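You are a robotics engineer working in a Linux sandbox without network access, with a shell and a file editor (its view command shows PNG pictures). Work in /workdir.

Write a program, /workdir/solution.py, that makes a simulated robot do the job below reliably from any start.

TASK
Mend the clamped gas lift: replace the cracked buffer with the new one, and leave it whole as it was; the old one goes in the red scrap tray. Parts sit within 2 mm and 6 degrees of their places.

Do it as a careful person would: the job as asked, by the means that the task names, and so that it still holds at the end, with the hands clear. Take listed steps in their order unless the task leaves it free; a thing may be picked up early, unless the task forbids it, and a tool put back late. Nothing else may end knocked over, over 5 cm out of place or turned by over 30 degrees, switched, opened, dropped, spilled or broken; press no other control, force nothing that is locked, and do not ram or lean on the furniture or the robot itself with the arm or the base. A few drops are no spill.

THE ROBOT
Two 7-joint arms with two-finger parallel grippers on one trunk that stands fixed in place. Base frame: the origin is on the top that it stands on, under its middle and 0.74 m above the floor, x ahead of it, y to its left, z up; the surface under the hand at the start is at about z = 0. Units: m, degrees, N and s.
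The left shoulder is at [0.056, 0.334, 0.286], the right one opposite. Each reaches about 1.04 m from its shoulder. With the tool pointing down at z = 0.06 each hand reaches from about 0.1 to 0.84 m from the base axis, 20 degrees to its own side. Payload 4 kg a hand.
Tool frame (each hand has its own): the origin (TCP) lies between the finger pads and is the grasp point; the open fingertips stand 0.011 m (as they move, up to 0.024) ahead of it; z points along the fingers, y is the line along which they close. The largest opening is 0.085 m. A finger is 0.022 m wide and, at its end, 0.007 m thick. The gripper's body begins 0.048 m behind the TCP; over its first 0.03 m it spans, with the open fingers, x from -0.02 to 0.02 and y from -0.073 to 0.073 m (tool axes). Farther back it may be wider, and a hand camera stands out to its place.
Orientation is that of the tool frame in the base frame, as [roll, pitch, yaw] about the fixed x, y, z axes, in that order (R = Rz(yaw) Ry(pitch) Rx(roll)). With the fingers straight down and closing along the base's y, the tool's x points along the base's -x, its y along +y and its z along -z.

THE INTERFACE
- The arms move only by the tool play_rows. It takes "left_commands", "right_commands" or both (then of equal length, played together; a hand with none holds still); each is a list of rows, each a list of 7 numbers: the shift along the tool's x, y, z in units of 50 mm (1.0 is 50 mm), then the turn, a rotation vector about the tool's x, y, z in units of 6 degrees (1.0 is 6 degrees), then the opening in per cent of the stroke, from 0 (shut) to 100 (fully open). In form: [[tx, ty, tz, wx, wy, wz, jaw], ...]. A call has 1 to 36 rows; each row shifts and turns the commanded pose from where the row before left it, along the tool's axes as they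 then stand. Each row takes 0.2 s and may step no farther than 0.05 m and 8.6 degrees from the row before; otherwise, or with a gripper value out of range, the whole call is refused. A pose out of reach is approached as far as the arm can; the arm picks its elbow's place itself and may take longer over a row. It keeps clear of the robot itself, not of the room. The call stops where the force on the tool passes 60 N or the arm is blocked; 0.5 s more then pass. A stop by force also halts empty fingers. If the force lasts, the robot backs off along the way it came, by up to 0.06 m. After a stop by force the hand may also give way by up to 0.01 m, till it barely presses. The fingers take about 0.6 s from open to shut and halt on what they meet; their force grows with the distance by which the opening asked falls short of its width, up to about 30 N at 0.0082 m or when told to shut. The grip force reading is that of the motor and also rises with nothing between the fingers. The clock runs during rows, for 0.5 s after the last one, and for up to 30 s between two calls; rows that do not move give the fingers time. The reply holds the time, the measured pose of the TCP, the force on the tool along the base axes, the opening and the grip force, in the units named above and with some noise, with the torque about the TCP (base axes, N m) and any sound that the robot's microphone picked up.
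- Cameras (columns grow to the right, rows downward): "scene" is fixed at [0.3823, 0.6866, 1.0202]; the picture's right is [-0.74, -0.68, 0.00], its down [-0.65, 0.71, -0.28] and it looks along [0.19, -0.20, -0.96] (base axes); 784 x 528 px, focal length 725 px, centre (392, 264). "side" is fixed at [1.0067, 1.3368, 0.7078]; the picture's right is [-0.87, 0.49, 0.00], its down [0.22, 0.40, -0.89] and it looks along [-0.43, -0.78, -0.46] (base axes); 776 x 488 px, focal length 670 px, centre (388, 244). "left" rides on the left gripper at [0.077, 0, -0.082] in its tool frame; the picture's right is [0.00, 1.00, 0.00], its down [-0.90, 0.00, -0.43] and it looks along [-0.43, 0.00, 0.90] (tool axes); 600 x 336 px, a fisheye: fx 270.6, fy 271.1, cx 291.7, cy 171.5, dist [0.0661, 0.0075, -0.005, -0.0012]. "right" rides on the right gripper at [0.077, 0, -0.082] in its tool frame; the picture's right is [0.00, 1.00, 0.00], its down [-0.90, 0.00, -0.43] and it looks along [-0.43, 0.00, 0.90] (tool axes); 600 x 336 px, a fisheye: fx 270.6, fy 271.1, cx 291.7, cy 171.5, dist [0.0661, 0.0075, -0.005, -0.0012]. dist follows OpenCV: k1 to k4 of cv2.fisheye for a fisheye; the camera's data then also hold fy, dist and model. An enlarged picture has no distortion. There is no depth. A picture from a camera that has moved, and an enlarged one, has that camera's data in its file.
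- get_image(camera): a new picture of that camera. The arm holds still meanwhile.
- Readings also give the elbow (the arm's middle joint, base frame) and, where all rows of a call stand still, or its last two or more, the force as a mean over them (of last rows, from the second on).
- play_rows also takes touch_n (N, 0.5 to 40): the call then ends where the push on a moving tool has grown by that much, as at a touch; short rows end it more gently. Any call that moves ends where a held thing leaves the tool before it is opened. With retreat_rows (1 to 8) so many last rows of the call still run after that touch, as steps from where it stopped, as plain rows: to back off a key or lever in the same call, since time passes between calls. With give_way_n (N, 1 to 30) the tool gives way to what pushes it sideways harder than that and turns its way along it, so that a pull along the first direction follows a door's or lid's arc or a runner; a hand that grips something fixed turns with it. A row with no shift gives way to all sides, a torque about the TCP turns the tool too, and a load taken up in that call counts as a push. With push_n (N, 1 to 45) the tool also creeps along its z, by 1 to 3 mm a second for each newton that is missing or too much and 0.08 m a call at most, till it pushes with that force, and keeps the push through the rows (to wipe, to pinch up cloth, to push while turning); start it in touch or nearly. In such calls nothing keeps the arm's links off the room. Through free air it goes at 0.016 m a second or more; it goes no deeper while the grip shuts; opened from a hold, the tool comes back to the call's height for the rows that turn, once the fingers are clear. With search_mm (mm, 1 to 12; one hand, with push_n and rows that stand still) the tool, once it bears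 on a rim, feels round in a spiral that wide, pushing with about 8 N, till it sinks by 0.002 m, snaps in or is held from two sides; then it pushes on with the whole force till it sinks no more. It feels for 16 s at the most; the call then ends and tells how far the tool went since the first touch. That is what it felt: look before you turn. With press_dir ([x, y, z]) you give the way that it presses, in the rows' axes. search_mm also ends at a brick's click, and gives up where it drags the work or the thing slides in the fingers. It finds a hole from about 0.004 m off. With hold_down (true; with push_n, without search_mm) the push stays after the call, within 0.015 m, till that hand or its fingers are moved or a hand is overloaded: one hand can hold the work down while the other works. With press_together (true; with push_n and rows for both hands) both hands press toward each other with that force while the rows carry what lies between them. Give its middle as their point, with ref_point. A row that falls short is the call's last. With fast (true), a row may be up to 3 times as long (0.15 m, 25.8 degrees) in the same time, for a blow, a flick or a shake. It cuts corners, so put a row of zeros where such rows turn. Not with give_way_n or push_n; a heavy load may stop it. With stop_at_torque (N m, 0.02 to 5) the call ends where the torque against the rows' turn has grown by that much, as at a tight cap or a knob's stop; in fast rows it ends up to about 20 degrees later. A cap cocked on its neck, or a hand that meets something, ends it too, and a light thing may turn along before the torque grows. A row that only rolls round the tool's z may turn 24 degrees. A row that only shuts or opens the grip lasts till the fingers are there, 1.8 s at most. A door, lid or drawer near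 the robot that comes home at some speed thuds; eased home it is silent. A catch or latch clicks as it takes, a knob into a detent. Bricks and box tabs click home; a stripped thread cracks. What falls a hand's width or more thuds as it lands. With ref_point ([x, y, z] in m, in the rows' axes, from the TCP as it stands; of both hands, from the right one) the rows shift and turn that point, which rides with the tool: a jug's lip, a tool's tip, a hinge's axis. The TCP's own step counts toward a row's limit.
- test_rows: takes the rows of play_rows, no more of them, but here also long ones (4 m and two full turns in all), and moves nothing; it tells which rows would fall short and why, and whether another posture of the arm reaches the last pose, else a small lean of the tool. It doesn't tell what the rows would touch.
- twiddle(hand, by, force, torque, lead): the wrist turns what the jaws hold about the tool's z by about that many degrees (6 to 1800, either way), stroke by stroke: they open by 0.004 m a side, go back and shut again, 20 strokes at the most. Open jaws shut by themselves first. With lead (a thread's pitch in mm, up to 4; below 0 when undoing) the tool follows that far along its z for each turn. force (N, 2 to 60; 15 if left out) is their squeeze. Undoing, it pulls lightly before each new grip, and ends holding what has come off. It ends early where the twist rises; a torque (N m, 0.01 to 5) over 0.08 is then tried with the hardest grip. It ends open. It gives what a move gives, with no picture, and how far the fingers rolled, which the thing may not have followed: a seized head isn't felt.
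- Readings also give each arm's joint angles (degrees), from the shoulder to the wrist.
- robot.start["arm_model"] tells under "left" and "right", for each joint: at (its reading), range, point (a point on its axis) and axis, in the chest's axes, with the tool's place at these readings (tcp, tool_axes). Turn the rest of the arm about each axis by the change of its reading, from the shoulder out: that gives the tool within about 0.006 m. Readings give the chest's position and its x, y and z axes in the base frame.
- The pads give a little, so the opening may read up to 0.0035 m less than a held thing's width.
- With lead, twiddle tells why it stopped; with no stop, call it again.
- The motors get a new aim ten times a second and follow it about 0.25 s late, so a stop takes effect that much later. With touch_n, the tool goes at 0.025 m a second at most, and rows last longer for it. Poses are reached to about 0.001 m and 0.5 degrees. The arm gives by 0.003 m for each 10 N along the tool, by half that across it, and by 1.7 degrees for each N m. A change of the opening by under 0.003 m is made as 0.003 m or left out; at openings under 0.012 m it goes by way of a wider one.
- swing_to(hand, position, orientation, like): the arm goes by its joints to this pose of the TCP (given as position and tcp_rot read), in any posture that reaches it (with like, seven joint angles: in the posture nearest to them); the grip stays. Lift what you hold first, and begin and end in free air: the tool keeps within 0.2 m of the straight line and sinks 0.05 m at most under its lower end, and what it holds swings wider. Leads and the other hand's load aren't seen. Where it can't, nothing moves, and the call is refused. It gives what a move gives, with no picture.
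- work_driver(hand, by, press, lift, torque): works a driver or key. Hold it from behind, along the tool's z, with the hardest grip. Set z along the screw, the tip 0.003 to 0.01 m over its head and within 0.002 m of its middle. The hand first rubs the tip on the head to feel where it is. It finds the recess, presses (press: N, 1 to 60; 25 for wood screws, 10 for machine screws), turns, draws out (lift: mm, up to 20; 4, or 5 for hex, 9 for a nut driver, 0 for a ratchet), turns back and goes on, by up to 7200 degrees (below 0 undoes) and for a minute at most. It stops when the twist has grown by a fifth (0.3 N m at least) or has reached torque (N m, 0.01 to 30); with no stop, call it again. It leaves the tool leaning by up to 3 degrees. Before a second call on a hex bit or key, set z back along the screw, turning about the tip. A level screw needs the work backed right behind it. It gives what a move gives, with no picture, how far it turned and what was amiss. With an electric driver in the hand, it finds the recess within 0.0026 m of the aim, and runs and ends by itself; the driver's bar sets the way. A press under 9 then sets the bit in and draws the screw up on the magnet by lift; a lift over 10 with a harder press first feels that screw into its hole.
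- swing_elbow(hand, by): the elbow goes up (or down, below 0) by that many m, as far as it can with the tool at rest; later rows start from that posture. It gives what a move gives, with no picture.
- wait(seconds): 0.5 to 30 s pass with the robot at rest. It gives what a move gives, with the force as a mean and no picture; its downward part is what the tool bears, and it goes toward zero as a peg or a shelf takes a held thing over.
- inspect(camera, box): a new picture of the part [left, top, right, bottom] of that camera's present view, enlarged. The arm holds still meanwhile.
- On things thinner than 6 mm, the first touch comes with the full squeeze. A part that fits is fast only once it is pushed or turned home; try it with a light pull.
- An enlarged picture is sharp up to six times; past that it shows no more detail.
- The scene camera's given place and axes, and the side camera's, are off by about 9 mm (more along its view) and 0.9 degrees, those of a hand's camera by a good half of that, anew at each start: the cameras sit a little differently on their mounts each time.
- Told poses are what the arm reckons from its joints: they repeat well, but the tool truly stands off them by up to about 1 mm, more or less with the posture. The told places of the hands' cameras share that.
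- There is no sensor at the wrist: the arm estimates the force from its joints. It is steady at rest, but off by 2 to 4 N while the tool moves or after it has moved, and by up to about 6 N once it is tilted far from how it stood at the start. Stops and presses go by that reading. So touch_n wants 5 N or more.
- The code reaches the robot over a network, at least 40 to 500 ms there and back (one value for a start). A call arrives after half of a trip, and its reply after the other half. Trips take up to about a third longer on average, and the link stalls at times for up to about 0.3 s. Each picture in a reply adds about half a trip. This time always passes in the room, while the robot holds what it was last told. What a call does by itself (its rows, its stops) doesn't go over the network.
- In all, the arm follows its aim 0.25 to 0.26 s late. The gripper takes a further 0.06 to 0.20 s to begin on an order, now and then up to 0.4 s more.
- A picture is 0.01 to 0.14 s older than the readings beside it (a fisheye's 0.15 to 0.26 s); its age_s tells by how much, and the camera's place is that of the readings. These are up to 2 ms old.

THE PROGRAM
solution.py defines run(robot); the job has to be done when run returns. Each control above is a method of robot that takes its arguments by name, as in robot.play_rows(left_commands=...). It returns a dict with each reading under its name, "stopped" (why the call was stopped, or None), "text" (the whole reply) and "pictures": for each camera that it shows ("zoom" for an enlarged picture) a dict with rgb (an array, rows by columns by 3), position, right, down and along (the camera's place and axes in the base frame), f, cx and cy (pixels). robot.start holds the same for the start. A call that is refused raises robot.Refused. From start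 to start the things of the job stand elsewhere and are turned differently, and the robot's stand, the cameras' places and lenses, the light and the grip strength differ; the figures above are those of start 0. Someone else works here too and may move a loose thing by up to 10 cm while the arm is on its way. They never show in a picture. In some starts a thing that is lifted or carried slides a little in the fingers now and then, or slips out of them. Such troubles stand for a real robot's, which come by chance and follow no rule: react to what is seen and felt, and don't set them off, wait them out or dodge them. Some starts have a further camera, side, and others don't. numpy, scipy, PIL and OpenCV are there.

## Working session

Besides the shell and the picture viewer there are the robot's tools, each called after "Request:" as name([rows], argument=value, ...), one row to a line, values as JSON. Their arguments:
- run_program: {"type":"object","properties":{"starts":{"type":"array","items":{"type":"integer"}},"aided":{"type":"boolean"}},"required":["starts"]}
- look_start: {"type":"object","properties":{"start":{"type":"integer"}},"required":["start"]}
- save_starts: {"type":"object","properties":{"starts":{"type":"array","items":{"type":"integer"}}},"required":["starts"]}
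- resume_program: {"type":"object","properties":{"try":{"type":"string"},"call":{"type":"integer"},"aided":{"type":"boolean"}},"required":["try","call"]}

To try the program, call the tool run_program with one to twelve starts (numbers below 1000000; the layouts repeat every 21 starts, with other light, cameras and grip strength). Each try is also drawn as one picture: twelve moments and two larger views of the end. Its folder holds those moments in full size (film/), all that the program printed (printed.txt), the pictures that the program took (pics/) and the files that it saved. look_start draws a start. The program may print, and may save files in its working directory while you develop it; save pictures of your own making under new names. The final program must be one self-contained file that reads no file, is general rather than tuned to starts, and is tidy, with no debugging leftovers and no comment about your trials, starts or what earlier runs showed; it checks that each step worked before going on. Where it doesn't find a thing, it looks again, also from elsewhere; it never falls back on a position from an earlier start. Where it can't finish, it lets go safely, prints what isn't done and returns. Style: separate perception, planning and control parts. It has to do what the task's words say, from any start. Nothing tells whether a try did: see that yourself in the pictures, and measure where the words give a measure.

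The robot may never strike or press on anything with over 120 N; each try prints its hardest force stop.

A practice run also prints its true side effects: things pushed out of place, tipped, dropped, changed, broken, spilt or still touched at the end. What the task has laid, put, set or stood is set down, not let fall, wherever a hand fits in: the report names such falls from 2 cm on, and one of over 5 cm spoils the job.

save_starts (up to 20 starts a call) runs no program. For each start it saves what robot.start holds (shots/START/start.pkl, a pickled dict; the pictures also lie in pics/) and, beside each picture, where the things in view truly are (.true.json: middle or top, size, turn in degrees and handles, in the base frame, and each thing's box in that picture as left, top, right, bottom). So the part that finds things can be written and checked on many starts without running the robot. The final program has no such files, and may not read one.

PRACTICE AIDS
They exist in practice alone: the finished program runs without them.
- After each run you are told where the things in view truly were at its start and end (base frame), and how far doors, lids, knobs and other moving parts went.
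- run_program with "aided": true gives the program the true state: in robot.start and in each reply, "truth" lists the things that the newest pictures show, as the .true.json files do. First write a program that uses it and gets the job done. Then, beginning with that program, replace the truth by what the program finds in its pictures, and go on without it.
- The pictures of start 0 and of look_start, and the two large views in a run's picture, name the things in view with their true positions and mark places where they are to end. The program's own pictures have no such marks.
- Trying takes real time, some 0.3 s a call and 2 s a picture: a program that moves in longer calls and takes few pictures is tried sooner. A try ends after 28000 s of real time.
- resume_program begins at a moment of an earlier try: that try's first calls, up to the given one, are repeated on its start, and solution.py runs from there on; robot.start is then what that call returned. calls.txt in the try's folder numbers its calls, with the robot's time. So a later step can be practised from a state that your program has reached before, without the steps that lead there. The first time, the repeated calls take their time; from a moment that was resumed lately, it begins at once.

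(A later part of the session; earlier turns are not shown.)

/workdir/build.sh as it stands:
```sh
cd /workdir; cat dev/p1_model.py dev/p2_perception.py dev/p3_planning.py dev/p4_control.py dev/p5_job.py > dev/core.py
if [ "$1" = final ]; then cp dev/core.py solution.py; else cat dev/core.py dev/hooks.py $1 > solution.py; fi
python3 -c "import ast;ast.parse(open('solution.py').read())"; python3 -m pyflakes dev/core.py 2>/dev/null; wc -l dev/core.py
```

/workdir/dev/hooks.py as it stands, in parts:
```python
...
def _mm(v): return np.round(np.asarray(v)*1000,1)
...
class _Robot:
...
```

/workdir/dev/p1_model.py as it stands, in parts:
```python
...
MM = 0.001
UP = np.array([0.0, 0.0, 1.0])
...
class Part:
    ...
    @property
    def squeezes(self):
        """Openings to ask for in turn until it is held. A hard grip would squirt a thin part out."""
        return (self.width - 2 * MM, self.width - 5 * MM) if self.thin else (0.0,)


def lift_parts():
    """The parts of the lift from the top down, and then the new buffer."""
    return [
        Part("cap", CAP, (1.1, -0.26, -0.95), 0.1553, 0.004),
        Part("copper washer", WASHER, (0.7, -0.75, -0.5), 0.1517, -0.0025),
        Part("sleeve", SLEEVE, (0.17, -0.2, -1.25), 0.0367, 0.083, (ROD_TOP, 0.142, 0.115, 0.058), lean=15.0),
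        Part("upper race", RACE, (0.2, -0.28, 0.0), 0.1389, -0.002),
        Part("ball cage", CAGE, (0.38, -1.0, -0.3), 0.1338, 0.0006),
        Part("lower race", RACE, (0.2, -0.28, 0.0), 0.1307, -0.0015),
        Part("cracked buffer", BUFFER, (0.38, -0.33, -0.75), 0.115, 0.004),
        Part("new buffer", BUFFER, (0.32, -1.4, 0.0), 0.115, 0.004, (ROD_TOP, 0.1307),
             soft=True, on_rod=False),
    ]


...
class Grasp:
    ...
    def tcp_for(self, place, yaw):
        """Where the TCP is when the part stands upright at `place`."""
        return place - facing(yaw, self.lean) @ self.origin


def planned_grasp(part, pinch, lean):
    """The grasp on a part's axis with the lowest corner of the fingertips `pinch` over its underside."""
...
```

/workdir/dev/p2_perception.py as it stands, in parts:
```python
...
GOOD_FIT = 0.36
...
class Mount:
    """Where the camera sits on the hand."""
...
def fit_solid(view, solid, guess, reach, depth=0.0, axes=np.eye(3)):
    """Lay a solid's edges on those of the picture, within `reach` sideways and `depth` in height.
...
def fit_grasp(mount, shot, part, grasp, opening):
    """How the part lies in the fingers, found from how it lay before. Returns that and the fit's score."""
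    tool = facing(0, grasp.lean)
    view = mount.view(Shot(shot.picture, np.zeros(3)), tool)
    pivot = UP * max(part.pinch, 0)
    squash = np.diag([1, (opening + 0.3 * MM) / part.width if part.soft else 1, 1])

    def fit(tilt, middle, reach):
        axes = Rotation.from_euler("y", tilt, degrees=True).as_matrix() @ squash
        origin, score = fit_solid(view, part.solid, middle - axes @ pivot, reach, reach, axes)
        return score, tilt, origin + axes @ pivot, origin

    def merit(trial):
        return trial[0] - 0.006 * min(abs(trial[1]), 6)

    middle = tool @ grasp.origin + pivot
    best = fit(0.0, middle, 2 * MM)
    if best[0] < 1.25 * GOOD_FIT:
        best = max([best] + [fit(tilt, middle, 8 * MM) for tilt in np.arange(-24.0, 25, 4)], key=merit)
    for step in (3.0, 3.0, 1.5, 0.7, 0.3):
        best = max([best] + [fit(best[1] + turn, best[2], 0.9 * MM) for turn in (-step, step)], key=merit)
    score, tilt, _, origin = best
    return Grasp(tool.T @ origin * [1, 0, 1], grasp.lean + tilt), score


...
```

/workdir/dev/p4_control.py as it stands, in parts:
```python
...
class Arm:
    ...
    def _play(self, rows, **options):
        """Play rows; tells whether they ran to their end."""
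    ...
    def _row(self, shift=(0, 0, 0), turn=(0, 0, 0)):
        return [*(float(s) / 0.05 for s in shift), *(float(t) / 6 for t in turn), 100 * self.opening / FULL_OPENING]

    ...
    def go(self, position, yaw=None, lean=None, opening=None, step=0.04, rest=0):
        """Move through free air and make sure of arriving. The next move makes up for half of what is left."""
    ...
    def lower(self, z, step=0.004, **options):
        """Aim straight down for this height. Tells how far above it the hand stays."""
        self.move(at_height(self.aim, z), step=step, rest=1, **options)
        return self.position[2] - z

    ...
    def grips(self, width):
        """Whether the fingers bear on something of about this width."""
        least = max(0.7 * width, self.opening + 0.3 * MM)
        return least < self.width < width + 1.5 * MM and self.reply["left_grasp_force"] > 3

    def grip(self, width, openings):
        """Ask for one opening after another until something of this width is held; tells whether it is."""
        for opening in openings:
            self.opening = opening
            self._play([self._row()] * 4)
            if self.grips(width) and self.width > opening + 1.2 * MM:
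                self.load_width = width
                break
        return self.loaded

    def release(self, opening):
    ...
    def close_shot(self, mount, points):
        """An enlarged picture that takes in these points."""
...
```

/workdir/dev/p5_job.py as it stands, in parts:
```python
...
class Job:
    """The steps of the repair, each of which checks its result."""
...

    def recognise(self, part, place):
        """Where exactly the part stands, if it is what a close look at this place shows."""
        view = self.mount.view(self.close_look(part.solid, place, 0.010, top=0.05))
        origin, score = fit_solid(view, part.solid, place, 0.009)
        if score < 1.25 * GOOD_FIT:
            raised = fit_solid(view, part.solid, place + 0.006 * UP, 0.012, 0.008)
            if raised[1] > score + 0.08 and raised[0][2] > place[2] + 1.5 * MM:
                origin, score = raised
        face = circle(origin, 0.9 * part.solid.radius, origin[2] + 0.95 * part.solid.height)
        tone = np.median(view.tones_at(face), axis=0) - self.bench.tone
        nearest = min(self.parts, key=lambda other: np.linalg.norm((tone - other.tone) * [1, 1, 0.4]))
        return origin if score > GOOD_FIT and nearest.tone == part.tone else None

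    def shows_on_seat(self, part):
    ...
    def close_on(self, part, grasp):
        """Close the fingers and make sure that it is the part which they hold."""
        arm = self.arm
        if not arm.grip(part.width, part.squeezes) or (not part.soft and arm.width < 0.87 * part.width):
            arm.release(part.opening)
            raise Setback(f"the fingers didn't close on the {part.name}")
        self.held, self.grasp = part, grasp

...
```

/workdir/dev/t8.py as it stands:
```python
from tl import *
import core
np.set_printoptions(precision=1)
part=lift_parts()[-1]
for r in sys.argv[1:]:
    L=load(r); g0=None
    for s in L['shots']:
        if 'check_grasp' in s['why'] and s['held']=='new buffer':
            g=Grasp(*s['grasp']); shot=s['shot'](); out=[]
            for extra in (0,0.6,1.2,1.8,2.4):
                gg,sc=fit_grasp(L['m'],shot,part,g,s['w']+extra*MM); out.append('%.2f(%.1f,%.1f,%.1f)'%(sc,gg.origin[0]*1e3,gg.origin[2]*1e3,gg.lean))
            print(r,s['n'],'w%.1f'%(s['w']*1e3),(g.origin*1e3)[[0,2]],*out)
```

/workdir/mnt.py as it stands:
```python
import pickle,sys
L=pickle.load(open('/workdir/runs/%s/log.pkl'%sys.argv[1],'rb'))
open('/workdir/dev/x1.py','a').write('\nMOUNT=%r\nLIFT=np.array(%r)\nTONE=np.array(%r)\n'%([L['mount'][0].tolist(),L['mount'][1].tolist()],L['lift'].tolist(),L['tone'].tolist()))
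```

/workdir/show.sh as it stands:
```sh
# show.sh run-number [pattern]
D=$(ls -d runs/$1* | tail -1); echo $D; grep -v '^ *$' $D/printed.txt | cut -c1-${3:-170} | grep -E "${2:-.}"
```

```bash
cd /workdir; cat > tmp/ed.py <<'EOF'
def sub(path, old, new):
    s=open(path).read()
    assert s.count(old)==1, (path, old, s.count(old))
    open(path,'w').write(s.replace(old,new))
m,p,pl,c,j=['/workdir/dev/'+n for n in ('p1_model.py','p2_perception.py','p3_planning.py','p4_control.py','p5_job.py')]
h='/workdir/dev/hooks.py'
EOF
cat > tmp/e1.py <<'EOF'
from ed import *
sub(m,'''    def squeezes(self):
        """Openings to ask for in turn until it is held. A hard grip would squirt a thin part out."""
        return (self.width - 2 * MM, self.width - 5 * MM) if self.thin else (0.0,)
''','''    def squeeze(self):
        """Opening with which it is held. A hard grip would squirt a thin part out."""
        return 0.865 * self.width if self.thin else 0.0
''')
sub(c,'''    def grip(self, width, openings):
        """Ask for one opening after another until something of this width is held; tells whether it is."""
        for opening in openings:
            self.opening = opening
            self._play([self._row()] * 4)
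            if self.grips(width) and self.width > opening + 1.2 * MM:
                self.load_width = width
                break
        return self.loaded
''','''    def grip(self, width, opening):
        """Close to this opening; tells whether something of that width is held."""
        self.opening = opening
        self._play([self._row()] * 6)
        self.load_width = width if self.grips(width) else None
        return self.loaded
''')
sub(j,'part.squeezes','part.squeeze')
sub(p,'''    def fit(tilt, middle, reach):
        axes = Rotation.from_euler("y", tilt, degrees=True).as_matrix() @ squash
        origin, score = fit_solid(view, part.solid, middle - axes @ pivot, reach, reach, axes)
''','''    def fit(tilt, middle, reach):
        axes = Rotation.from_euler("y", tilt, degrees=True).as_matrix() @ squash
        depth = 0 if part.soft and reach < 5 * MM else reach  # a squashed part's size tells little of its distance
        origin, score = fit_solid(view, part.solid, middle - axes @ pivot, reach, depth, axes)
''')
sub(j,'''    def recognise(self, part, place):
        """Where exactly the part stands, if it is what a close look at this place shows."""
''','''    def recognise(self, part, place, by_colour=True):
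        """Where exactly the part stands, if it is what a close look at this place shows."""
''')
sub(j,'''        nearest = min(self.parts, key=lambda other: np.linalg.norm((tone - other.tone) * [1, 1, 0.4]))
        return origin if score > GOOD_FIT and nearest.tone == part.tone else None
''','''        unlike = {other: np.linalg.norm((tone - other.tone) * [1, 1, 0.4]) for other in self.parts}
        return origin if score > GOOD_FIT and unlike[part] < min(unlike.values()) + 0.15 else None
''')
sub(j,'def recognise(self, part, place, by_colour=True):','def recognise(self, part, place):')
sub(m,'(0.32, -1.4, 0.0)','(0.3, -1.33, 0.05)')
sub(m,'(0.38, -1.0, -0.3)','(0.38, -1.05, -0.35)')
EOF
cd tmp; python3 e1.py; cd ..; sh build.sh; cd dev; sed -i 's/for extra in (0,0.6,1.2,1.8,2.4)/for extra in (0,0.9)/' t8.py;  python3 t8.py 030_start1 030_start4 030_start7 030_start8 030_start9 025_start6 025_start3 022_start0
```

```text
1354 dev/core.py
030_start1 157 w17.7 [-0.  27.9] 0.48(0.1,27.9,-0.4) 0.53(0.2,27.9,0.0)
030_start1 166 w21.9 [ 0.7 27.2] 0.45(1.6,25.9,0.4) 0.49(0.5,27.2,-0.3)
030_start1 175 w21.9 [ 1.6 26. ] 0.46(1.6,26.0,0.4) 0.46(1.6,26.0,0.7)
030_start1 186 w21.9 [ 1.5 26.1] 0.45(1.5,26.1,0.4) 0.46(1.6,26.1,0.7)
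030_start1 193 w21.9 [ 1.7 25.9] 0.45(1.7,25.9,0.7) 0.46(1.7,25.9,0.7)
030_start1 221 w17.7 [-0.5 27.6] 0.48(-0.2,27.6,0.0) 0.53(-0.2,27.6,0.0)
030_start1 230 w21.9 [ 0.2 27.1] 0.45(1.1,25.9,0.4) 0.49(0.1,27.1,0.0)
030_start4 144 w17.9 [ 0.6 29. ] 0.53(1.2,29.0,0.3) 0.53(-0.8,31.4,-0.3)
030_start7 148 w18.7 [-0.  28.5] 0.57(0.0,28.5,0.0) 0.53(-1.6,30.4,-0.3)
030_start8 146 w18.4 [-0.  28.2] 0.53(0.3,28.2,0.0) 0.52(-1.1,29.8,-0.3)
030_start9 148 w19.6 [-0.1 28.1] 0.57(0.8,28.1,-0.4) 0.54(-4.3,33.4,-4.0)
025_start6 152 w19.4 [-0.4 28. ] 0.51(0.5,28.0,0.3) 0.54(-5.4,34.3,-4.0)
025_start3 140 w19.2 [ 0.2 28. ] 0.53(0.2,28.0,0.0) 0.54(-5.4,33.6,-4.3)
022_start0 150 w19.9 [ 0.  27.8] 0.59(0.1,27.8,-0.4) 0.45(0.2,27.8,-0.3)
```

```bash
cd /workdir; cat > tmp/e1.py <<'EOF'
from ed import *
sub(p,'''        best = max([best] + [fit(tilt, middle, 8 * MM) for tilt in np.arange(-24.0, 25, 4)], key=merit)
''','''        slid = max((fit(tilt, middle, 8 * MM) for tilt in np.arange(-24.0, 25, 4)), key=merit)
        best = slid if merit(slid) > merit(best) + 0.04 else best
''')
EOF
cd tmp; python3 e1.py; cd ..; sh build.sh
```

```text
1355 dev/core.py
```

Request:
run_program(starts=[5,10,11,12,13,14,15,16,17,18,19,6], aided=true)

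```text
start 5: the program ran to its end; ended at 287 s after 154 calls; force stops 0; side effects: none; picture: runs/031_start5/film.png
truly, at the start (base frame, m): new buffer middle [0.48, 0.482, 0.008], turned 168.0 degrees; outer sleeve middle [0.708, 0.508, 0.094], turned -135.0 degrees; copper washer middle [0.708, 0.508, 0.153], turned -135.0 degrees; retaining cap middle [0.708, 0.508, 0.163], turned -135.0 degrees; scrap tray top [0.582, 0.401, 0.004], turned -130.0 degrees; red scrap tray middle [0.582, 0.401, 0.013], turned -130.0 degrees
truly, at the end (base frame, m): new buffer middle [0.48, 0.482, 0.008], turned 168.0 degrees; bearing race middle [0.708, 0.509, 0.133], turned -119.0 degrees; ball cage middle [0.708, 0.509, 0.137], turned -119.0 degrees; bearing race middle [0.466, 0.416, 0.002], turned 164.0 degrees; outer sleeve middle [0.419, 0.254, 0.058], turned -163.0 degrees; copper washer middle [0.491, 0.315, 0.001], turned 133.0 degrees; retaining cap middle [0.567, 0.536, 0.007], turned 141.0 degrees; cracked buffer middle [0.708, 0.508, 0.123], turned -135.0 degrees; scrap tray top [0.582, 0.401, 0.004], turned -130.0 degrees; red scrap tray middle [0.582, 0.401, 0.013], turned -130.0 degrees; leaflet middle [0.686, 0.275, 0.133], turned -135.0 degrees

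start 10: the program ran to its end; ended at 515 s after 328 calls; force stops 0; side effects: none; picture: runs/031_start10/film.png
truly, at the start (base frame, m): new buffer middle [0.497, 0.318, 0.008], turned -171.0 degrees; outer sleeve middle [0.708, 0.508, 0.094], turned -135.0 degrees; copper washer middle [0.708, 0.508, 0.153], turned -135.0 degrees; retaining cap middle [0.708, 0.508, 0.163], turned -135.0 degrees; scrap tray top [0.599, 0.531, 0.004], turned 158.0 degrees
truly, at the end (base frame, m): new buffer middle [0.708, 0.509, 0.123], turned -65.0 degrees; outer sleeve middle [0.709, 0.508, 0.094], turned -135.0 degrees; copper washer middle [0.708, 0.508, 0.153], turned -121.0 degrees; retaining cap middle [0.708, 0.508, 0.163], turned -120.0 degrees; cracked buffer middle [0.6, 0.528, 0.012], turned 140.0 degrees; scrap tray top [0.6, 0.531, 0.004], turned 158.0 degrees; red scrap tray middle [0.6, 0.531, 0.013], turned 158.0 degrees; leaflet middle [0.677, 0.219, 0.133], turned -131.0 degrees

start 11: the program ran to its end; ended at 561 s after 345 calls; force stops 0; side effects: none; picture: runs/031_start11/film.png
truly, at the start (base frame, m): new buffer middle [0.564, 0.376, 0.008], turned -147.0 degrees; outer sleeve middle [0.708, 0.508, 0.094], turned -135.0 degrees; copper washer middle [0.708, 0.508, 0.153], turned -135.0 degrees; retaining cap middle [0.708, 0.508, 0.163], turned -135.0 degrees; scrap tray top [0.61, 0.57, 0.004], turned -170.0 degrees; red scrap tray middle [0.61, 0.57, 0.013], turned -170.0 degrees
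truly, at the end (base frame, m): new buffer middle [0.708, 0.508, 0.123], turned -75.0 degrees; outer sleeve middle [0.708, 0.508, 0.094], turned -136.0 degrees; copper washer middle [0.708, 0.508, 0.153], turned -119.0 degrees; retaining cap middle [0.708, 0.508, 0.163], turned -179.0 degrees; cracked buffer middle [0.611, 0.568, 0.012], turned 158.0 degrees; scrap tray top [0.61, 0.57, 0.004], turned -170.0 degrees; red scrap tray middle [0.61, 0.57, 0.013], turned -170.0 degrees; leaflet middle [0.725, 0.28, 0.133], turned -131.0 degrees

start 12: the program ran to its end; ended at 623 s after 365 calls; force stops 0; side effects: none; picture: runs/031_start12/film.png
truly, at the start (base frame, m): new buffer middle [0.583, 0.404, 0.008], turned 111.0 degrees; outer sleeve middle [0.708, 0.508, 0.094], turned -135.0 degrees; copper washer middle [0.708, 0.508, 0.153], turned -135.0 degrees; retaining cap middle [0.708, 0.508, 0.163], turned -135.0 degrees; scrap tray top [0.474, 0.346, 0.004], turned -135.0 degrees; red scrap tray middle [0.474, 0.346, 0.013], turned -135.0 degrees
truly, at the end (base frame, m): new buffer middle [0.708, 0.509, 0.123], turned -163.0 degrees; outer sleeve middle [0.708, 0.508, 0.094], turned -135.0 degrees; copper washer middle [0.708, 0.509, 0.153], turned -153.0 degrees; retaining cap middle [0.708, 0.508, 0.163], turned 134.0 degrees; cracked buffer middle [0.476, 0.344, 0.012], turned -145.0 degrees; scrap tray top [0.474, 0.346, 0.004], turned -135.0 degrees; red scrap tray middle [0.474, 0.346, 0.013], turned -135.0 degrees; leaflet middle [0.724, 0.295, 0.133], turned -137.0 degrees

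start 13: the program ran to its end; ended at 563 s after 359 calls; force stops 0; side effects: none; picture: runs/031_start13/film.png
truly, at the start (base frame, m): new buffer middle [0.544, 0.426, 0.008], turned -91.0 degrees; outer sleeve middle [0.708, 0.508, 0.094], turned -135.0 degrees; copper washer middle [0.708, 0.508, 0.153], turned -135.0 degrees; retaining cap middle [0.708, 0.508, 0.163], turned -135.0 degrees; scrap tray top [0.475, 0.346, 0.004], turned -135.0 degrees; red scrap tray middle [0.475, 0.346, 0.013], turned -135.0 degrees; leaflet middle [0.71, 0.249, 0.133], turned -131.0 degrees
truly, at the end (base frame, m): new buffer middle [0.708, 0.508, 0.123], turned 17.0 degrees; outer sleeve middle [0.708, 0.508, 0.094], turned -136.0 degrees; copper washer middle [0.708, 0.509, 0.153], turned -132.0 degrees; retaining cap middle [0.708, 0.508, 0.163], turned -120.0 degrees; cracked buffer middle [0.476, 0.344, 0.012], turned -163.0 degrees; scrap tray top [0.475, 0.346, 0.004], turned -135.0 degrees; red scrap tray middle [0.475, 0.346, 0.013], turned -135.0 degrees; leaflet middle [0.71, 0.249, 0.133], turned -131.0 degrees

start 14: the program ran to its end; ended at 515 s after 313 calls; force stops 0; side effects: none; picture: runs/031_start14/film.png
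truly, at the start (base frame, m): new buffer middle [0.59, 0.47, 0.008], turned -155.0 degrees; outer sleeve middle [0.708, 0.508, 0.094], turned -135.0 degrees; copper washer middle [0.708, 0.508, 0.153], turned -135.0 degrees; retaining cap middle [0.708, 0.508, 0.163], turned -135.0 degrees; scrap tray top [0.475, 0.346, 0.004], turned -135.0 degrees; red scrap tray middle [0.475, 0.346, 0.013], turned -135.0 degrees
truly, at the end (base frame, m): new buffer middle [0.708, 0.509, 0.123], turned -112.0 degrees; outer sleeve middle [0.707, 0.508, 0.094], turned -136.0 degrees; copper washer middle [0.708, 0.509, 0.153], turned -165.0 degrees; retaining cap middle [0.708, 0.508, 0.163], turned -121.0 degrees; cracked buffer middle [0.474, 0.344, 0.012], turned -163.0 degrees; scrap tray top [0.475, 0.346, 0.004], turned -135.0 degrees; red scrap tray middle [0.475, 0.346, 0.013], turned -135.0 degrees; leaflet middle [0.746, 0.279, 0.133], turned -135.0 degrees

start 15: the program ran to its end; ended at 450 s after 235 calls; force stops 0; side effects: none; picture: runs/031_start15/film.png
truly, at the start (base frame, m): new buffer middle [0.494, 0.481, 0.008], turned -172.0 degrees; outer sleeve middle [0.708, 0.508, 0.094], turned -135.0 degrees; copper washer middle [0.708, 0.508, 0.153], turned -135.0 degrees; retaining cap middle [0.708, 0.508, 0.163], turned -135.0 degrees; scrap tray top [0.581, 0.409, 0.004], turned -68.0 degrees
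truly, at the end (base frame, m): new buffer middle [0.708, 0.508, 0.123], turned 79.0 degrees; bearing race middle [0.708, 0.509, 0.133], turned -120.0 degrees; ball cage middle [0.708, 0.508, 0.137], turned -118.0 degrees; bearing race middle [0.406, 0.439, 0.002], turned 105.0 degrees; outer sleeve middle [0.424, 0.296, 0.058], turned -156.0 degrees; copper washer middle [0.514, 0.296, 0.001], turned 146.0 degrees; retaining cap middle [0.568, 0.537, 0.007], turned 141.0 degrees; cracked buffer middle [0.581, 0.408, 0.012], turned 83.0 degrees; scrap tray top [0.581, 0.409, 0.004], turned -68.0 degrees; red scrap tray middle [0.581, 0.409, 0.013], turned -68.0 degrees; leaflet middle [0.73, 0.265, 0.133], turned -137.0 degrees

start 16: the program ran to its end; ended at 301 s after 132 calls; force stops 0; side effects: none; picture: runs/031_start16/film.png
truly, at the start (base frame, m): new buffer middle [0.615, 0.599, 0.008], turned -61.0 degrees; outer sleeve middle [0.673, 0.473, 0.094], turned -135.0 degrees; copper washer middle [0.673, 0.473, 0.153], turned -135.0 degrees; retaining cap middle [0.673, 0.473, 0.163], turned -135.0 degrees; scrap tray top [0.504, 0.351, 0.004], turned 63.0 degrees; leaflet middle [0.659, 0.225, 0.133], turned -130.0 degrees; red scrap tray middle [0.504, 0.351, 0.013], turned 63.0 degrees
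truly, at the end (base frame, m): new buffer middle [0.615, 0.599, 0.008], turned -61.0 degrees; bearing race middle [0.672, 0.473, 0.133], turned -129.0 degrees; ball cage middle [0.672, 0.473, 0.137], turned -129.0 degrees; bearing race middle [0.436, 0.267, 0.002], turned 140.0 degrees; outer sleeve middle [0.562, 0.447, 0.058], turned -135.0 degrees; copper washer middle [0.424, 0.406, 0.001], turned 29.0 degrees; retaining cap middle [0.532, 0.499, 0.007], turned 140.0 degrees; cracked buffer middle [0.673, 0.473, 0.123], turned -135.0 degrees; scrap tray top [0.504, 0.351, 0.004], turned 63.0 degrees; red scrap tray middle [0.504, 0.351, 0.013], turned 63.0 degrees; leaflet middle [0.659, 0.225, 0.133], turned -130.0 degrees

start 17: the program ran to its end; ended at 416 s after 300 calls; force stops 0; side effects: none; picture: runs/031_start17/film.png
truly, at the start (base frame, m): new buffer middle [0.592, 0.596, 0.008], turned 101.0 degrees; outer sleeve middle [0.708, 0.508, 0.094], turned -135.0 degrees; copper washer middle [0.708, 0.508, 0.153], turned -135.0 degrees; retaining cap middle [0.708, 0.508, 0.163], turned -135.0 degrees; scrap tray top [0.594, 0.376, 0.004], turned -130.0 degrees
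truly, at the end (base frame, m): new buffer middle [0.708, 0.508, 0.123], turned -165.0 degrees; bearing race middle [0.708, 0.509, 0.133], turned -130.0 degrees; ball cage middle [0.708, 0.508, 0.137], turned -133.0 degrees; bearing race middle [0.597, 0.544, 0.012], turned -44.0 degrees; outer sleeve middle [0.424, 0.296, 0.058], turned -156.0 degrees; copper washer middle [0.562, 0.476, 0.001], turned 165.0 degrees; retaining cap middle [0.567, 0.536, 0.007], turned 142.0 degrees; cracked buffer middle [0.596, 0.376, 0.012], turned -160.0 degrees; scrap tray top [0.594, 0.376, 0.004], turned -130.0 degrees; red scrap tray middle [0.594, 0.376, 0.013], turned -130.0 degrees; leaflet middle [0.756, 0.289, 0.133], turned -132.0 degrees

start 18: the program ran to its end; ended at 607 s after 394 calls; force stops 0; side effects: none; picture: runs/031_start18/film.png
truly, at the start (base frame, m): new buffer middle [0.661, 0.393, 0.008], turned -88.0 degrees; outer sleeve middle [0.708, 0.508, 0.094], turned -135.0 degrees; copper washer middle [0.708, 0.508, 0.153], turned -135.0 degrees; retaining cap middle [0.708, 0.508, 0.163], turned -135.0 degrees; scrap tray top [0.549, 0.509, 0.004], turned 153.0 degrees
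truly, at the end (base frame, m): new buffer middle [0.708, 0.509, 0.123], turned -48.0 degrees; outer sleeve middle [0.707, 0.509, 0.094], turned -136.0 degrees; copper washer middle [0.708, 0.508, 0.153], turned 165.0 degrees; retaining cap middle [0.708, 0.508, 0.163], turned -55.0 degrees; cracked buffer middle [0.55, 0.508, 0.012], turned 125.0 degrees; scrap tray top [0.549, 0.509, 0.004], turned 153.0 degrees; red scrap tray middle [0.549, 0.509, 0.013], turned 153.0 degrees; leaflet middle [0.76, 0.288, 0.133], turned -135.0 degrees

start 19: the program ran to its end; ended at 610 s after 331 calls; force stops 0; side effects: none; picture: runs/031_start19/film.png
truly, at the start (base frame, m): new buffer middle [0.571, 0.501, 0.008], turned 77.0 degrees; outer sleeve middle [0.708, 0.508, 0.094], turned -135.0 degrees; copper washer middle [0.708, 0.508, 0.153], turned -135.0 degrees; retaining cap middle [0.708, 0.508, 0.163], turned -135.0 degrees; scrap tray top [0.475, 0.346, 0.004], turned -135.0 degrees; red scrap tray middle [0.475, 0.346, 0.013], turned -135.0 degrees
truly, at the end (base frame, m): new buffer middle [0.708, 0.509, 0.123], turned 163.0 degrees; outer sleeve middle [0.707, 0.508, 0.094], turned -136.0 degrees; copper washer middle [0.619, 0.55, 0.001], turned -172.0 degrees; retaining cap middle [0.628, 0.392, 0.007], turned -130.0 degrees; cracked buffer middle [0.476, 0.344, 0.012], turned -163.0 degrees; scrap tray top [0.475, 0.346, 0.004], turned -135.0 degrees; red scrap tray middle [0.475, 0.346, 0.013], turned -135.0 degrees; leaflet middle [0.756, 0.281, 0.133], turned -134.0 degrees

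start 6: the program ran to its end; ended at 616 s after 354 calls; force stops 0; side effects: none; picture: runs/031_start6/film.png
truly, at the start (base frame, m): new buffer middle [0.645, 0.654, 0.008], turned 101.0 degrees; outer sleeve middle [0.708, 0.508, 0.094], turned -135.0 degrees; copper washer middle [0.708, 0.508, 0.153], turned -135.0 degrees; retaining cap middle [0.708, 0.508, 0.163], turned -135.0 degrees; scrap tray top [0.474, 0.346, 0.004], turned -135.0 degrees; red scrap tray middle [0.474, 0.346, 0.013], turned -135.0 degrees
truly, at the end (base frame, m): new buffer middle [0.708, 0.508, 0.123], turned 103.0 degrees; outer sleeve middle [0.708, 0.508, 0.094], turned -136.0 degrees; copper washer middle [0.708, 0.509, 0.153], turned -120.0 degrees; retaining cap middle [0.708, 0.508, 0.163], turned -121.0 degrees; cracked buffer middle [0.477, 0.344, 0.012], turned -163.0 degrees; scrap tray top [0.474, 0.346, 0.004], turned -135.0 degrees; red scrap tray middle [0.474, 0.346, 0.013], turned -135.0 degrees; leaflet middle [0.727, 0.286, 0.133], turned -132.0 degrees
```

```bash
cd /workdir; for s in 5 6 10 11 12 13 14 15 16 17 18 19; do sh show.sh 031_start$s/ 'x' >/dev/null 2>&1; echo "== $s"; grep -E 'SETBACK|REFUS|False|calls|Stop|could|thud|heard' runs/031_start$s/printed.txt | grep -v 'heard: pop\|heard: snap' | sed 's/ q \[.*//; s/; the commanded pose is now the measured one//' | cut -c1-170; done
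```

```text
== 5
[93]   seat lower race False [-1.4 -0.3] 0.24
[94] SETBACK in take_off : the lower race clings to the ball cage p [708.6 507.9 159.8] aim [708.4 507.8 159.7] w 0.0216
[104]   seat lower race False [-1.8  0.5] 0.23
[105] SETBACK in take_off : the lower race clings to the ball cage p [708.8 507.8 159.7] aim [708.3 508.1 159.7] w 0.0216
[115]   seat lower race False [-1.5 -0.3] 0.24
[116] SETBACK in take_off : the lower race clings to the ball cage p [708.6 508.  159.9] aim [708.3 508.3 159.7] w 0.0216
[126]   seat lower race False [-1.6 -0.4] 0.25
[127] SETBACK in take_off : the lower race clings to the ball cage p [708.4 508.1 160. ] aim [708.2 508.2 159.7] w 0.0216
[137]   seat lower race False [-0.3  0.5] 0.22
[138] SETBACK in take_off : the lower race clings to the ball cage p [708.7 508.3 159.4] aim [708.4 508.2 159.7] w 0.0204
[148]   seat lower race False [-1.   0.2] 0.23
[149] SETBACK in take_off : the lower race clings to the ball cage p [708.  508.3 159.4] aim [708.2 508.1 159.7] w 0.0204
Stopped: ball cage: the lower race clings to the ball cage. Not done: take off the ball cage; take off the lower race; put the cracked buffer in the scrap tray; fit the n
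calls 154 pics 28 cpu 8 real 357
== 6
[91]   seat lower race False [-0.3  0.4] 0.24
[92] SETBACK in take_off : the lower race clings to the ball cage p [708.  508.3 159.3] aim [707.9 508.2 159.7] w 0.022
[154] SETBACK in close_on : the fingers didn't close on the new buffer p [645.3 653.8  28.8] aim [645.2 653.5  28.2] w 0.0338
[287] SETBACK in move : it left the fingers p [568.  537.   33.7] aim [568.  537.   33.7] w 0.0239
calls 354 pics 71 cpu 16 real 716
== 10
[266] SETBACK in move : it left the fingers p [570.  435.3  35.3] aim [570.  435.3  35.3] w 0.0245
[285] SETBACK in move : it left the fingers p [708.4 508.2 183.1] aim [708.4 508.2 183.1] w 0.0241
calls 328 pics 63 cpu 16 real 633
== 11
[259] SETBACK in move : it left the fingers p [550.3 470.6  32.1] aim [550.3 470.6  32.1] w 0.0236
[271] SETBACK in move : it left the fingers p [552.6 470.4  32.8] aim [552.6 470.4  32.8] w 0.024
[283] SETBACK in move : it left the fingers p [556.4 471.8  30.8] aim [556.4 471.8  30.8] w 0.0149
calls 345 pics 69 cpu 16 real 654
== 12
[95]   seat lower race False [-0.2 -0.1] 0.22
[96] SETBACK in take_off : the lower race clings to the ball cage p [708.3 508.1 160.2] aim [708.4 507.9 160. ] w 0.0216
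[185] SETBACK in move : it left the fingers p [659.5 631.2 138.4] aim [659.5 631.2 138.4] w 0.0216
[291] SETBACK in move : it left the fingers p [575.7 464.8  33.4] aim [575.7 464.8  33.4] w 0.0224
[303] SETBACK in close_on : the fingers didn't close on the copper washer p [578.7 467.6  26.4] aim [577.7 468.1  19.3] w 0.0381
calls 365 pics 71 cpu 16 real 731
== 13
[154]   ledge False -0.9 F [-2.3, -0.9, 6.8] settle 
[200] SETBACK in close_on : the fingers didn't close on the ball cage p [587.9 464.4  23.9] aim [587.  464.6  19.3] w 0.032
[214] SETBACK in move : it left the fingers p [586.9 464.6 181.9] aim [586.9 464.6 181.9] w 0.0191
[226] SETBACK in close_on : the fingers didn't close on the ball cage p [585.1 460.6  23.8] aim [584.2 460.2  19.3] w 0.032
calls 359 pics 70 cpu 20 real 656
== 14
calls 313 pics 60 cpu 15 real 632
== 15
[91]   seat lower race False [-0.1  0.3] 0.23
[92] SETBACK in take_off : the lower race clings to the ball cage p [708.4 508.3 161. ] aim [708.4 508.  161.1] w 0.0215
[226] SETBACK in close_on : the fingers didn't close on the upper race p [460.7 429.9  24.8] aim [460.  428.4  20.6] w 0.0352
Stopped: the hand can't get at the upper race. Not done: fit the upper race; fit the sleeve; fit the copper washer; fit the cap; press the cap home; check the scrap tray.
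calls 235 pics 48 cpu 12 real 515
== 16
[79] SETBACK in move : it left the fingers p [671.7 472.7 207.3] aim [672.1 472.3 207. ] w 0.0232
[87] SETBACK in close_on : the fingers didn't close on the upper race p [672.4 472.4 161. ] aim [672.4 472.3 160.6] w 0.0348
[95] SETBACK in close_on : the fingers didn't close on the upper race p [672.  472.8 161.3] aim [672.1 472.5 160.7] w 0.0348
[105] SETBACK in move : it left the fingers p [671.5 472.4 207.4] aim [672.2 472.3 207. ] w 0.0232
[115] SETBACK in move : it left the fingers p [671.6 473.3 207.5] aim [672.  472.6 207. ] w 0.0232
[129] SETBACK in move : it left the fingers p [435.2 266.7  59.2] aim [436.2 266.4  59.7] w 0.0232
Stopped: upper race: it left the fingers. Not done: take off the upper race; take off the ball cage; take off the lower race; put the cracked buffer in the scrap tray; fi
calls 132 pics 24 cpu 8 real 424
== 17
[207] SETBACK in fetch : the upper race isn't where it was p [507.5 446.7  55.7] aim [507.7 446.7  55.5] w 0.0353
[224]    ! play_rows heard: thud stopped in row 23 (left hand): the held thing left the tool p [669.  506.4 206.3] F [-0.6, -0.9, -1.5] w 0.0216
[224] SETBACK in move : it left the fingers p [669.  506.4 206.3] aim [669.  506.4 206.3] w 0.0216
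[227]   seat upper race False [-2.2  0.1] 0.29
Stopped: the upper race wasn't found. Not done: fit the upper race; fit the sleeve; fit the copper washer; fit the cap; press the cap home; check the scrap tray.
calls 300 pics 108 cpu 24 real 527
== 18
[156]   ledge False 0.4 F [-4.3, -1.7, 7.0] settle 
[278] SETBACK in move : it left the fingers p [579.8 344.9  33.7] aim [579.8 344.9  33.7] w 0.0248
[290] SETBACK in move : it left the fingers p [580.  348.6  33.1] aim [580.  348.6  33.1] w 0.0239
[302] SETBACK in move : it left the fingers p [581.5 351.1  33.7] aim [581.5 351.1  33.7] w 0.0239
[314] SETBACK in move : it left the fingers p [582.5 354.6  35. ] aim [582.5 354.6  35. ] w 0.0239
[326] SETBACK in move : it left the fingers p [583.3 357.7  30. ] aim [583.3 357.7  30. ] w 0.0239
calls 394 pics 79 cpu 18 real 716
== 19
[265]    ! play_rows heard: thud stopped in row 3 (left hand): the held thing left the tool p [665.3 481.5 207.6] F [1.0, -0.3, -1.3] w 0.0244
[265] SETBACK in move : it left the fingers p [665.3 481.5 207.6] aim [665.3 481.5 207.6] w 0.0244
[280] SETBACK in close_on : the fingers didn't close on the copper washer p [627.4 453.6  25.2] aim [627.5 453.5  26.3] w 0.038
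[287] SETBACK in fetch : the copper washer isn't where it was p [625.4 456.4  54.6] aim [626.1 456.1  54.7] w 0.038
[302] SETBACK in move : it left the fingers p [608.1 546.7  33.6] aim [608.1 546.7  33.6] w 0.0244
[314] SETBACK in close_on : the fingers didn't close on the copper washer p [613.5 548.6  26.3] aim [613.5 548.6  26.3] w 0.0384
[326] SETBACK in move : it left the fingers p [614.9 549.4  27.8] aim [614.9 549.4  27.8] w 0.022
Stopped: copper washer: it left the fingers. Not done: fit the copper washer; fit the cap; press the cap home; check the scrap tray.
calls 331 pics 72 cpu 16 real 696
```

```bash
cd /workdir; f(){ grep -v '^ *$' runs/$1/printed.txt | sed 's/ q \[.*//; s/; the commanded pose is now the measured one//; s/ | [0-9]*,.*//' | cut -c1-150 | awk -F'[][]' -v a=$2 -v b=$3 '$2>=a && $2<=b'; }; declare -f f > tmp/f.sh; f 031_start16 70 130; echo; f 031_start18 268 345; echo; f 031_start11 250 300
```

```text
[71]   set [562.2 446.4  -0.4] yaw -9 lean 15 room 12
[76] grip upper race w 24.4 ask 21.7 g 5.7 z 161.3 settle [ 0.4  0.2 -0.4]/2
[78]   seat ball cage True [ 0. -0.] 0.47
[79] SETBACK in move : it left the fingers p [671.7 472.7 207.3] aim [672.1 472.3 207. ] w 0.0232
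[79] RECOVER upper race
[79]   seated dz [-0.5  0.3 46.7] F [-1.3, -0.5, -1.0]
[82]   seat upper race True [0.  0.3] 0.52
[87] SETBACK in close_on : the fingers didn't close on the upper race p [672.4 472.4 161. ] aim [672.4 472.3 160.6] w 0.0348
[87] RECOVER upper race
[90]   seat upper race True [-0.3 -0.2] 0.50
[95] SETBACK in close_on : the fingers didn't close on the upper race p [672.  472.8 161.3] aim [672.1 472.5 160.7] w 0.0348
[95] RECOVER upper race
[98]   seat upper race True [-0.2  0.1] 0.51
[102] grip upper race w 23.2 ask 21.7 g 3.5 z 160.9 settle [-0.4 -0.2  0.1]/2
[104]   seat ball cage True [ 0.5 -0.2] 0.46
[105] SETBACK in move : it left the fingers p [671.5 472.4 207.4] aim [672.2 472.3 207. ] w 0.0232
[105] RECOVER upper race
[105]   seated dz [-0.8 -0.  46.8] F [-0.1, -0.5, -1.5]
[108]   seat upper race True [0.1 0. ] 0.52
[112] grip upper race w 24.1 ask 21.7 g 3.8 z 161.0 settle [ 0.4 -0.3 -0.2]/2
[114]   seat ball cage True [-0.3  0.1] 0.47
[115] SETBACK in move : it left the fingers p [671.6 473.3 207.5] aim [672.  472.6 207. ] w 0.0232
[115] RECOVER upper race
[115]   seated dz [-0.6  1.1 46.9] F [0.0, 0.7, -1.5]
[118]   seat upper race True [0.  0.6] 0.52
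[122] grip upper race w 24.1 ask 21.7 g 4.8 z 160.4 settle [-0.7 -0.8 -0.3]/2
[124]   seat ball cage True [0.1 0.4] 0.48
[129] SETBACK in move : it left the fingers p [435.2 266.7  59.2] aim [436.2 266.4  59.7] w 0.0232
[129] RECOVER upper race

[268]   seat sleeve True [-0.7  0.6] 0.48
[271]   seen copper washer [579.8 344.1   0.4] -> [579.1 344.5   0.4] [0.71] [0.66, -0.64, -0.64]
[274]   seen copper washer [579.1 344.5   0.4] -> [579.4 344.8   0.4] [0.66] [0.66, -0.65, -0.64] | yaw -21 lean 0 room 12
[277] grip copper washer w 27.6 ask 24.2 g 18.5 z 23.8 settle 
[278]    ! play_rows stopped in row 4 (left hand): the held thing left the tool p [579.8 344.9  33.7] F [-1.6, 0.2, -0.9] w 0.0248
[278] SETBACK in move : it left the fingers p [579.8 344.9  33.7] aim [579.8 344.9  33.7] w 0.0248
[278] RECOVER copper washer
[283]   seen copper washer [579.8 344.9   0.4] -> [580.1 348.4   0.4] [0.71] [0.66, -0.63, -0.67]
[286]   seen copper washer [580.1 348.4   0.4] -> [580.5 348.6   0.4] [0.66] [0.67, -0.66, -0.68] | yaw -20 lean 0 room 12
[289] grip copper washer w 27.6 ask 24.2 g 17.9 z 23.8 settle 
[290]    ! play_rows stopped in row 4 (left hand): the held thing left the tool p [580.  348.6  33.1] F [-1.2, -1.8, 0.7] w 0.0239
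[290] SETBACK in move : it left the fingers p [580.  348.6  33.1] aim [580.  348.6  33.1] w 0.0239
[290] RECOVER copper washer
[295]   seen copper washer [580.  348.6   0.4] -> [580.5 351.2   0.4] [0.71] [0.66, -0.64, -0.67]
[298]   seen copper washer [580.5 351.2   0.4] -> [580.9 351.2   0.4] [0.66] [0.66, -0.65, -0.66] | yaw -20 lean 0 room 12
[301] grip copper washer w 27.6 ask 24.2 g 17.8 z 23.8 settle 
[302]    ! play_rows stopped in row 4 (left hand): the held thing left the tool p [581.5 351.1  33.7] F [-1.4, -1.2, -1.8] w 0.0239
[302] SETBACK in move : it left the fingers p [581.5 351.1  33.7] aim [581.5 351.1  33.7] w 0.0239
[302] RECOVER copper washer
[307]   seen copper washer [581.5 351.1   0.4] -> [581.9 355.1   0.4] [0.71] [0.65, -0.64, -0.63]
[310]   seen copper washer [581.9 355.1   0.4] -> [582.  355.    0.4] [0.66] [0.67, -0.66, -0.69] | yaw -20 lean 0 room 12
[313] grip copper washer w 28.0 ask 24.2 g 18.9 z 23.7 settle 
[314]    ! play_rows stopped in row 4 (left hand): the held thing left the tool p [582.5 354.6  35. ] F [-0.8, -1.7, -1.3] w 0.0239
[314] SETBACK in move : it left the fingers p [582.5 354.6  35. ] aim [582.5 354.6  35. ] w 0.0239
[314] RECOVER copper washer
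[319]   seen copper washer [582.5 354.6   0.4] -> [582.5 358.4   0.4] [0.71] [0.66, -0.64, -0.74]
[322]   seen copper washer [582.5 358.4   0.4] -> [583.1 357.9   0.4] [0.66] [0.66, -0.65, -0.59] | yaw -19 lean 0 room 12
[325] grip copper washer w 27.6 ask 24.2 g 18.1 z 23.9 settle 
[326]    ! play_rows stopped in row 3 (left hand): the held thing left the tool p [583.3 357.7  30. ] F [-0.3, -0.9, -1.1] w 0.0239
[326] SETBACK in move : it left the fingers p [583.3 357.7  30. ] aim [583.3 357.7  30. ] w 0.0239
[326] RECOVER copper washer
[331]   seen copper washer [583.3 357.7   0.4] -> [583.9 361.6   0.4] [0.71] [0.66, -0.63, -0.65]
[334]   seen copper washer [583.9 361.6   0.4] -> [584.3 361.4   0.4] [0.66] [0.66, -0.65, -0.62] | yaw -19 lean 0 room 12
[337] grip copper washer w 27.6 ask 24.2 g 18.7 z 23.6 settle 
[341]   grasp [ 0.1  0.  22.1] -> [ 0.8  0.  23.5] lean 0.0->0.0 score 0.68 w 27.6
[345]   ledge True -3.3 F [1.3, -1.3, 0.4] settle [ 0.4  0.5 -0. ]/2

[252]   seen copper washer [549.7 470.    0.3] -> [549.8 469.8   0.3] [0.72] [0.65, -0.66, -0.83]
[255]   seen copper washer [549.8 469.8   0.3] -> [550.1 470.5   0.3] [0.67] [0.66, -0.68, -0.61] | yaw -82 lean 0 room 12
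[258] grip copper washer w 27.6 ask 24.2 g 20.7 z 24.0 settle 
[259]    ! play_rows stopped in row 3 (left hand): the held thing left the tool p [550.3 470.6  32.1] F [0.0, -0.8, -1.3] w 0.0236
[259] SETBACK in move : it left the fingers p [550.3 470.6  32.1] aim [550.3 470.6  32.1] w 0.0236
[259] RECOVER copper washer
[264]   seen copper washer [550.3 470.6   0.3] -> [552.9 470.1   0.3] [0.72] [0.66, -0.65, -0.71]
[267]   seen copper washer [552.9 470.1   0.3] -> [553.1 470.7   0.3] [0.67] [0.66, -0.69, -0.73] | yaw -82 lean 0 room 12
[270] grip copper washer w 27.6 ask 24.2 g 21.2 z 24.0 settle 
[271]    ! play_rows stopped in row 3 (left hand): the held thing left the tool p [552.6 470.4  32.8] F [-0.2, 0.3, -1.0] w 0.024
[271] SETBACK in move : it left the fingers p [552.6 470.4  32.8] aim [552.6 470.4  32.8] w 0.024
[271] RECOVER copper washer
[276]   seen copper washer [552.6 470.4   0.3] -> [556.1 470.8   0.3] [0.72] [0.65, -0.65, -0.65]
[279]   seen copper washer [556.1 470.8   0.3] -> [556.3 471.2   0.3] [0.67] [0.66, -0.68, -0.69] | yaw -82 lean 0 room 12
[282] grip copper washer w 27.2 ask 24.2 g 19.3 z 24.2 settle 
[283]    ! play_rows stopped in row 3 (left hand): the held thing left the tool p [556.4 471.8  30.8] F [0.3, -0.6, -1.2] w 0.0149
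[283] SETBACK in move : it left the fingers p [556.4 471.8  30.8] aim [556.4 471.8  30.8] w 0.0149
[283] RECOVER copper washer
[288]   seen copper washer [556.4 471.8   0.3] -> [558.9 471.3   0.3] [0.72] [0.65, -0.65, -0.67]
[291]   seen copper washer [558.9 471.3   0.3] -> [559.1 472.1   0.3] [0.67] [0.66, -0.69, -0.62] | yaw -82 lean 0 room 12
[294] grip copper washer w 26.0 ask 24.2 g 16.9 z 23.8 settle 
[298]   grasp [ 0.6 -0.  22.5] -> [ 0.4  0.  23.5] lean 0.0->0.0 score 0.61 w 26.0
```

```bash
cd /workdir; cat > dev/x1.py <<'EOF'


def run(robot):
    robot=_Robot(robot)
    job=Job(robot); arm=job.arm
    job.lift=LIFT; job.mount=Mount(np.array(MOUNT[0])-Mount.OFFSET,np.array(MOUNT[1]))
    part=job.parts[1]; yaw=arm.yaw; place=np.array([0.5794,0.3448,0.0004]); arm.opening=0.038
    def snap(tag):
        pts=arm.position+np.array([[x,y,0.023] for x in(-0.014,0.014) for y in(-0.024,0.024)])@arm.axes.T
        s=arm.close_shot(job.mount,pts); cv2.imwrite(f'z{tag}.png',s.picture['rgb'][...,::-1])
        print(tag,'p',_mm(arm.position),'rot',arm.reply['left_tcp_rot'],'F',arm.reply['left_force'],'T',arm.reply['left_ft_torque'],'w',arm.width,'g',arm.reply['left_grasp_force'])
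    g=planned_grasp(part,0,0); tcp=g.tcp_for(place,yaw)
    arm.go(tcp+0.0255*UP); arm.lower(tcp[2]-5*MM,step=0.005,touch_n=16); snap('0')
    arm.opening=part.squeeze; arm._play([arm._row()]*6); snap('1')
    for k,dz in enumerate((-2,0,1.5,3,6,12)):
        arm.lower(tcp[2]+dz*MM,step=0.003); snap(str(k+2))
    print(' '*2500)
EOF
python3 mnt.py 031_start18; sh build.sh dev/x1.py; sed -n '272,279p' runs/031_start18/calls.txt | cut -c1-200
```

```text
1355 dev/core.py
272 441.8 s play_rows
273 443.6 s play_rows
274 443.7 s inspect
275 444.8 s play_rows
276 447.0 s play_rows
277 449.3 s play_rows
278 450.4 s play_rows
279 452.0 s play_rows
```

Request:
resume_program(try="031_start18", call=274, aided=true)

```text
start 18: the program ran to its end; ended at 459 s after 18 calls; force stops 0; side effects: none; picture: runs/032_start18/film.png
truly, at the start (base frame, m): new buffer middle [0.661, 0.393, 0.008], turned -88.0 degrees; outer sleeve middle [0.708, 0.508, 0.094], turned -135.0 degrees; copper washer middle [0.708, 0.508, 0.153], turned -135.0 degrees; retaining cap middle [0.708, 0.508, 0.163], turned -135.0 degrees; scrap tray top [0.549, 0.509, 0.004], turned 153.0 degrees
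truly, at the end (base frame, m): new buffer middle [0.708, 0.509, 0.123], turned -48.0 degrees; outer sleeve middle [0.707, 0.509, 0.094], turned -136.0 degrees; copper washer middle [0.582, 0.349, 0.001], turned 155.0 degrees; retaining cap middle [0.55, 0.43, 0.007], turned -164.0 degrees; cracked buffer middle [0.55, 0.508, 0.012], turned 125.0 degrees; scrap tray top [0.549, 0.509, 0.004], turned 153.0 degrees; red scrap tray middle [0.549, 0.509, 0.013], turned 153.0 degrees; leaflet middle [0.76, 0.288, 0.133], turned -135.0 degrees
```

```bash
cd /workdir; sh show.sh 032 . 200; ls runs/032_start18; cat mont.py; python3 mont.py tmp/a.png 4 0.7 runs/032_start18/z*.png
```

```text
runs/032_start18
0 p [579.2 344.9  22.6] rot [180.0, 0.0, 159.4] F [-3.0, 0.0, 7.3] T [-0.05, 0.09, 0.08] w 0.0384 g 0.4
1 p [580.2 345.3  23.7] rot [180.0, 0.1, 159.4] F [-2.7, -0.2, 7.9] T [-0.01, -0.02, 0.09] w 0.0276 g 18.9
2 p [580.1 345.2  23.9] rot [179.8, 0.3, 159.3] F [-0.2, 0.4, 3.8] T [-0.02, -0.11, 0.1] w 0.0276 g 18.7
[8]    ! play_rows stopped in row 2 (left hand): the held thing left the tool; the commanded pose is now the measured one p [579.4 344.4  26.4] F [-0.4, -1.9, -0.9] w 0.0239 q [   8   48   16   91  -1
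3 p [579.4 344.4  26.4] rot [179.7, -0.2, 159.4] F [-0.4, -1.9, -0.9] T [0.3, 0.04, 0.04] w 0.0239 g 0.1
4 p [579.8 344.2  26.2] rot [179.7, -0.2, 159.4] F [-0.8, -1.9, 1.3] T [0.33, 0.02, 0.05] w 0.0239 g 0.3
5 p [579.4 344.2  27.2] rot [179.8, -0.2, 159.3] F [-0.6, -2.1, -1.0] T [0.31, 0.03, 0.04] w 0.0239 g 0.0
6 p [579.6 344.4  30.1] rot [179.8, -0.2, 159.4] F [-1.1, -2.6, -1.2] T [0.34, -0.05, -0.01] w 0.0239 g 0.1
7 p [579.6 344.5  35.7] rot [179.8, -0.2, 159.4] F [-1.6, -2.1, -0.4] T [0.23, -0.15, -0.02] w 0.0239 g 0.0
calls.txt
film
film.png
pics
printed.txt
solution.py
z0.png
z1.png
z2.png
z3.png
z4.png
z5.png
z6.png
z7.png
import sys
from PIL import Image, ImageDraw
def mont(files, out, cols=2, scale=1.0, label=True):
    ims=[Image.open(f).convert('RGB') for f in files]
    ims=[i.resize((int(i.width*scale),int(i.height*scale)),Image.LANCZOS) for i in ims]
    w=max(i.width for i in ims);h=max(i.height for i in ims)
    rows=(len(ims)+cols-1)//cols
    M=Image.new('RGB',(w*cols,h*rows))
    d=ImageDraw.Draw(M)
    for k,i in enumerate(ims):
        M.paste(i,((k%cols)*w,(k//cols)*h))
        if label: d.text(((k%cols)*w+3,(k//cols)*h+3),'/'.join(files[k].split('/')[-3:]),fill=(255,0,255))
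    M.save(out)
if __name__=='__main__':
    mont(sys.argv[4:],sys.argv[1],int(sys.argv[2]),float(sys.argv[3]))
```

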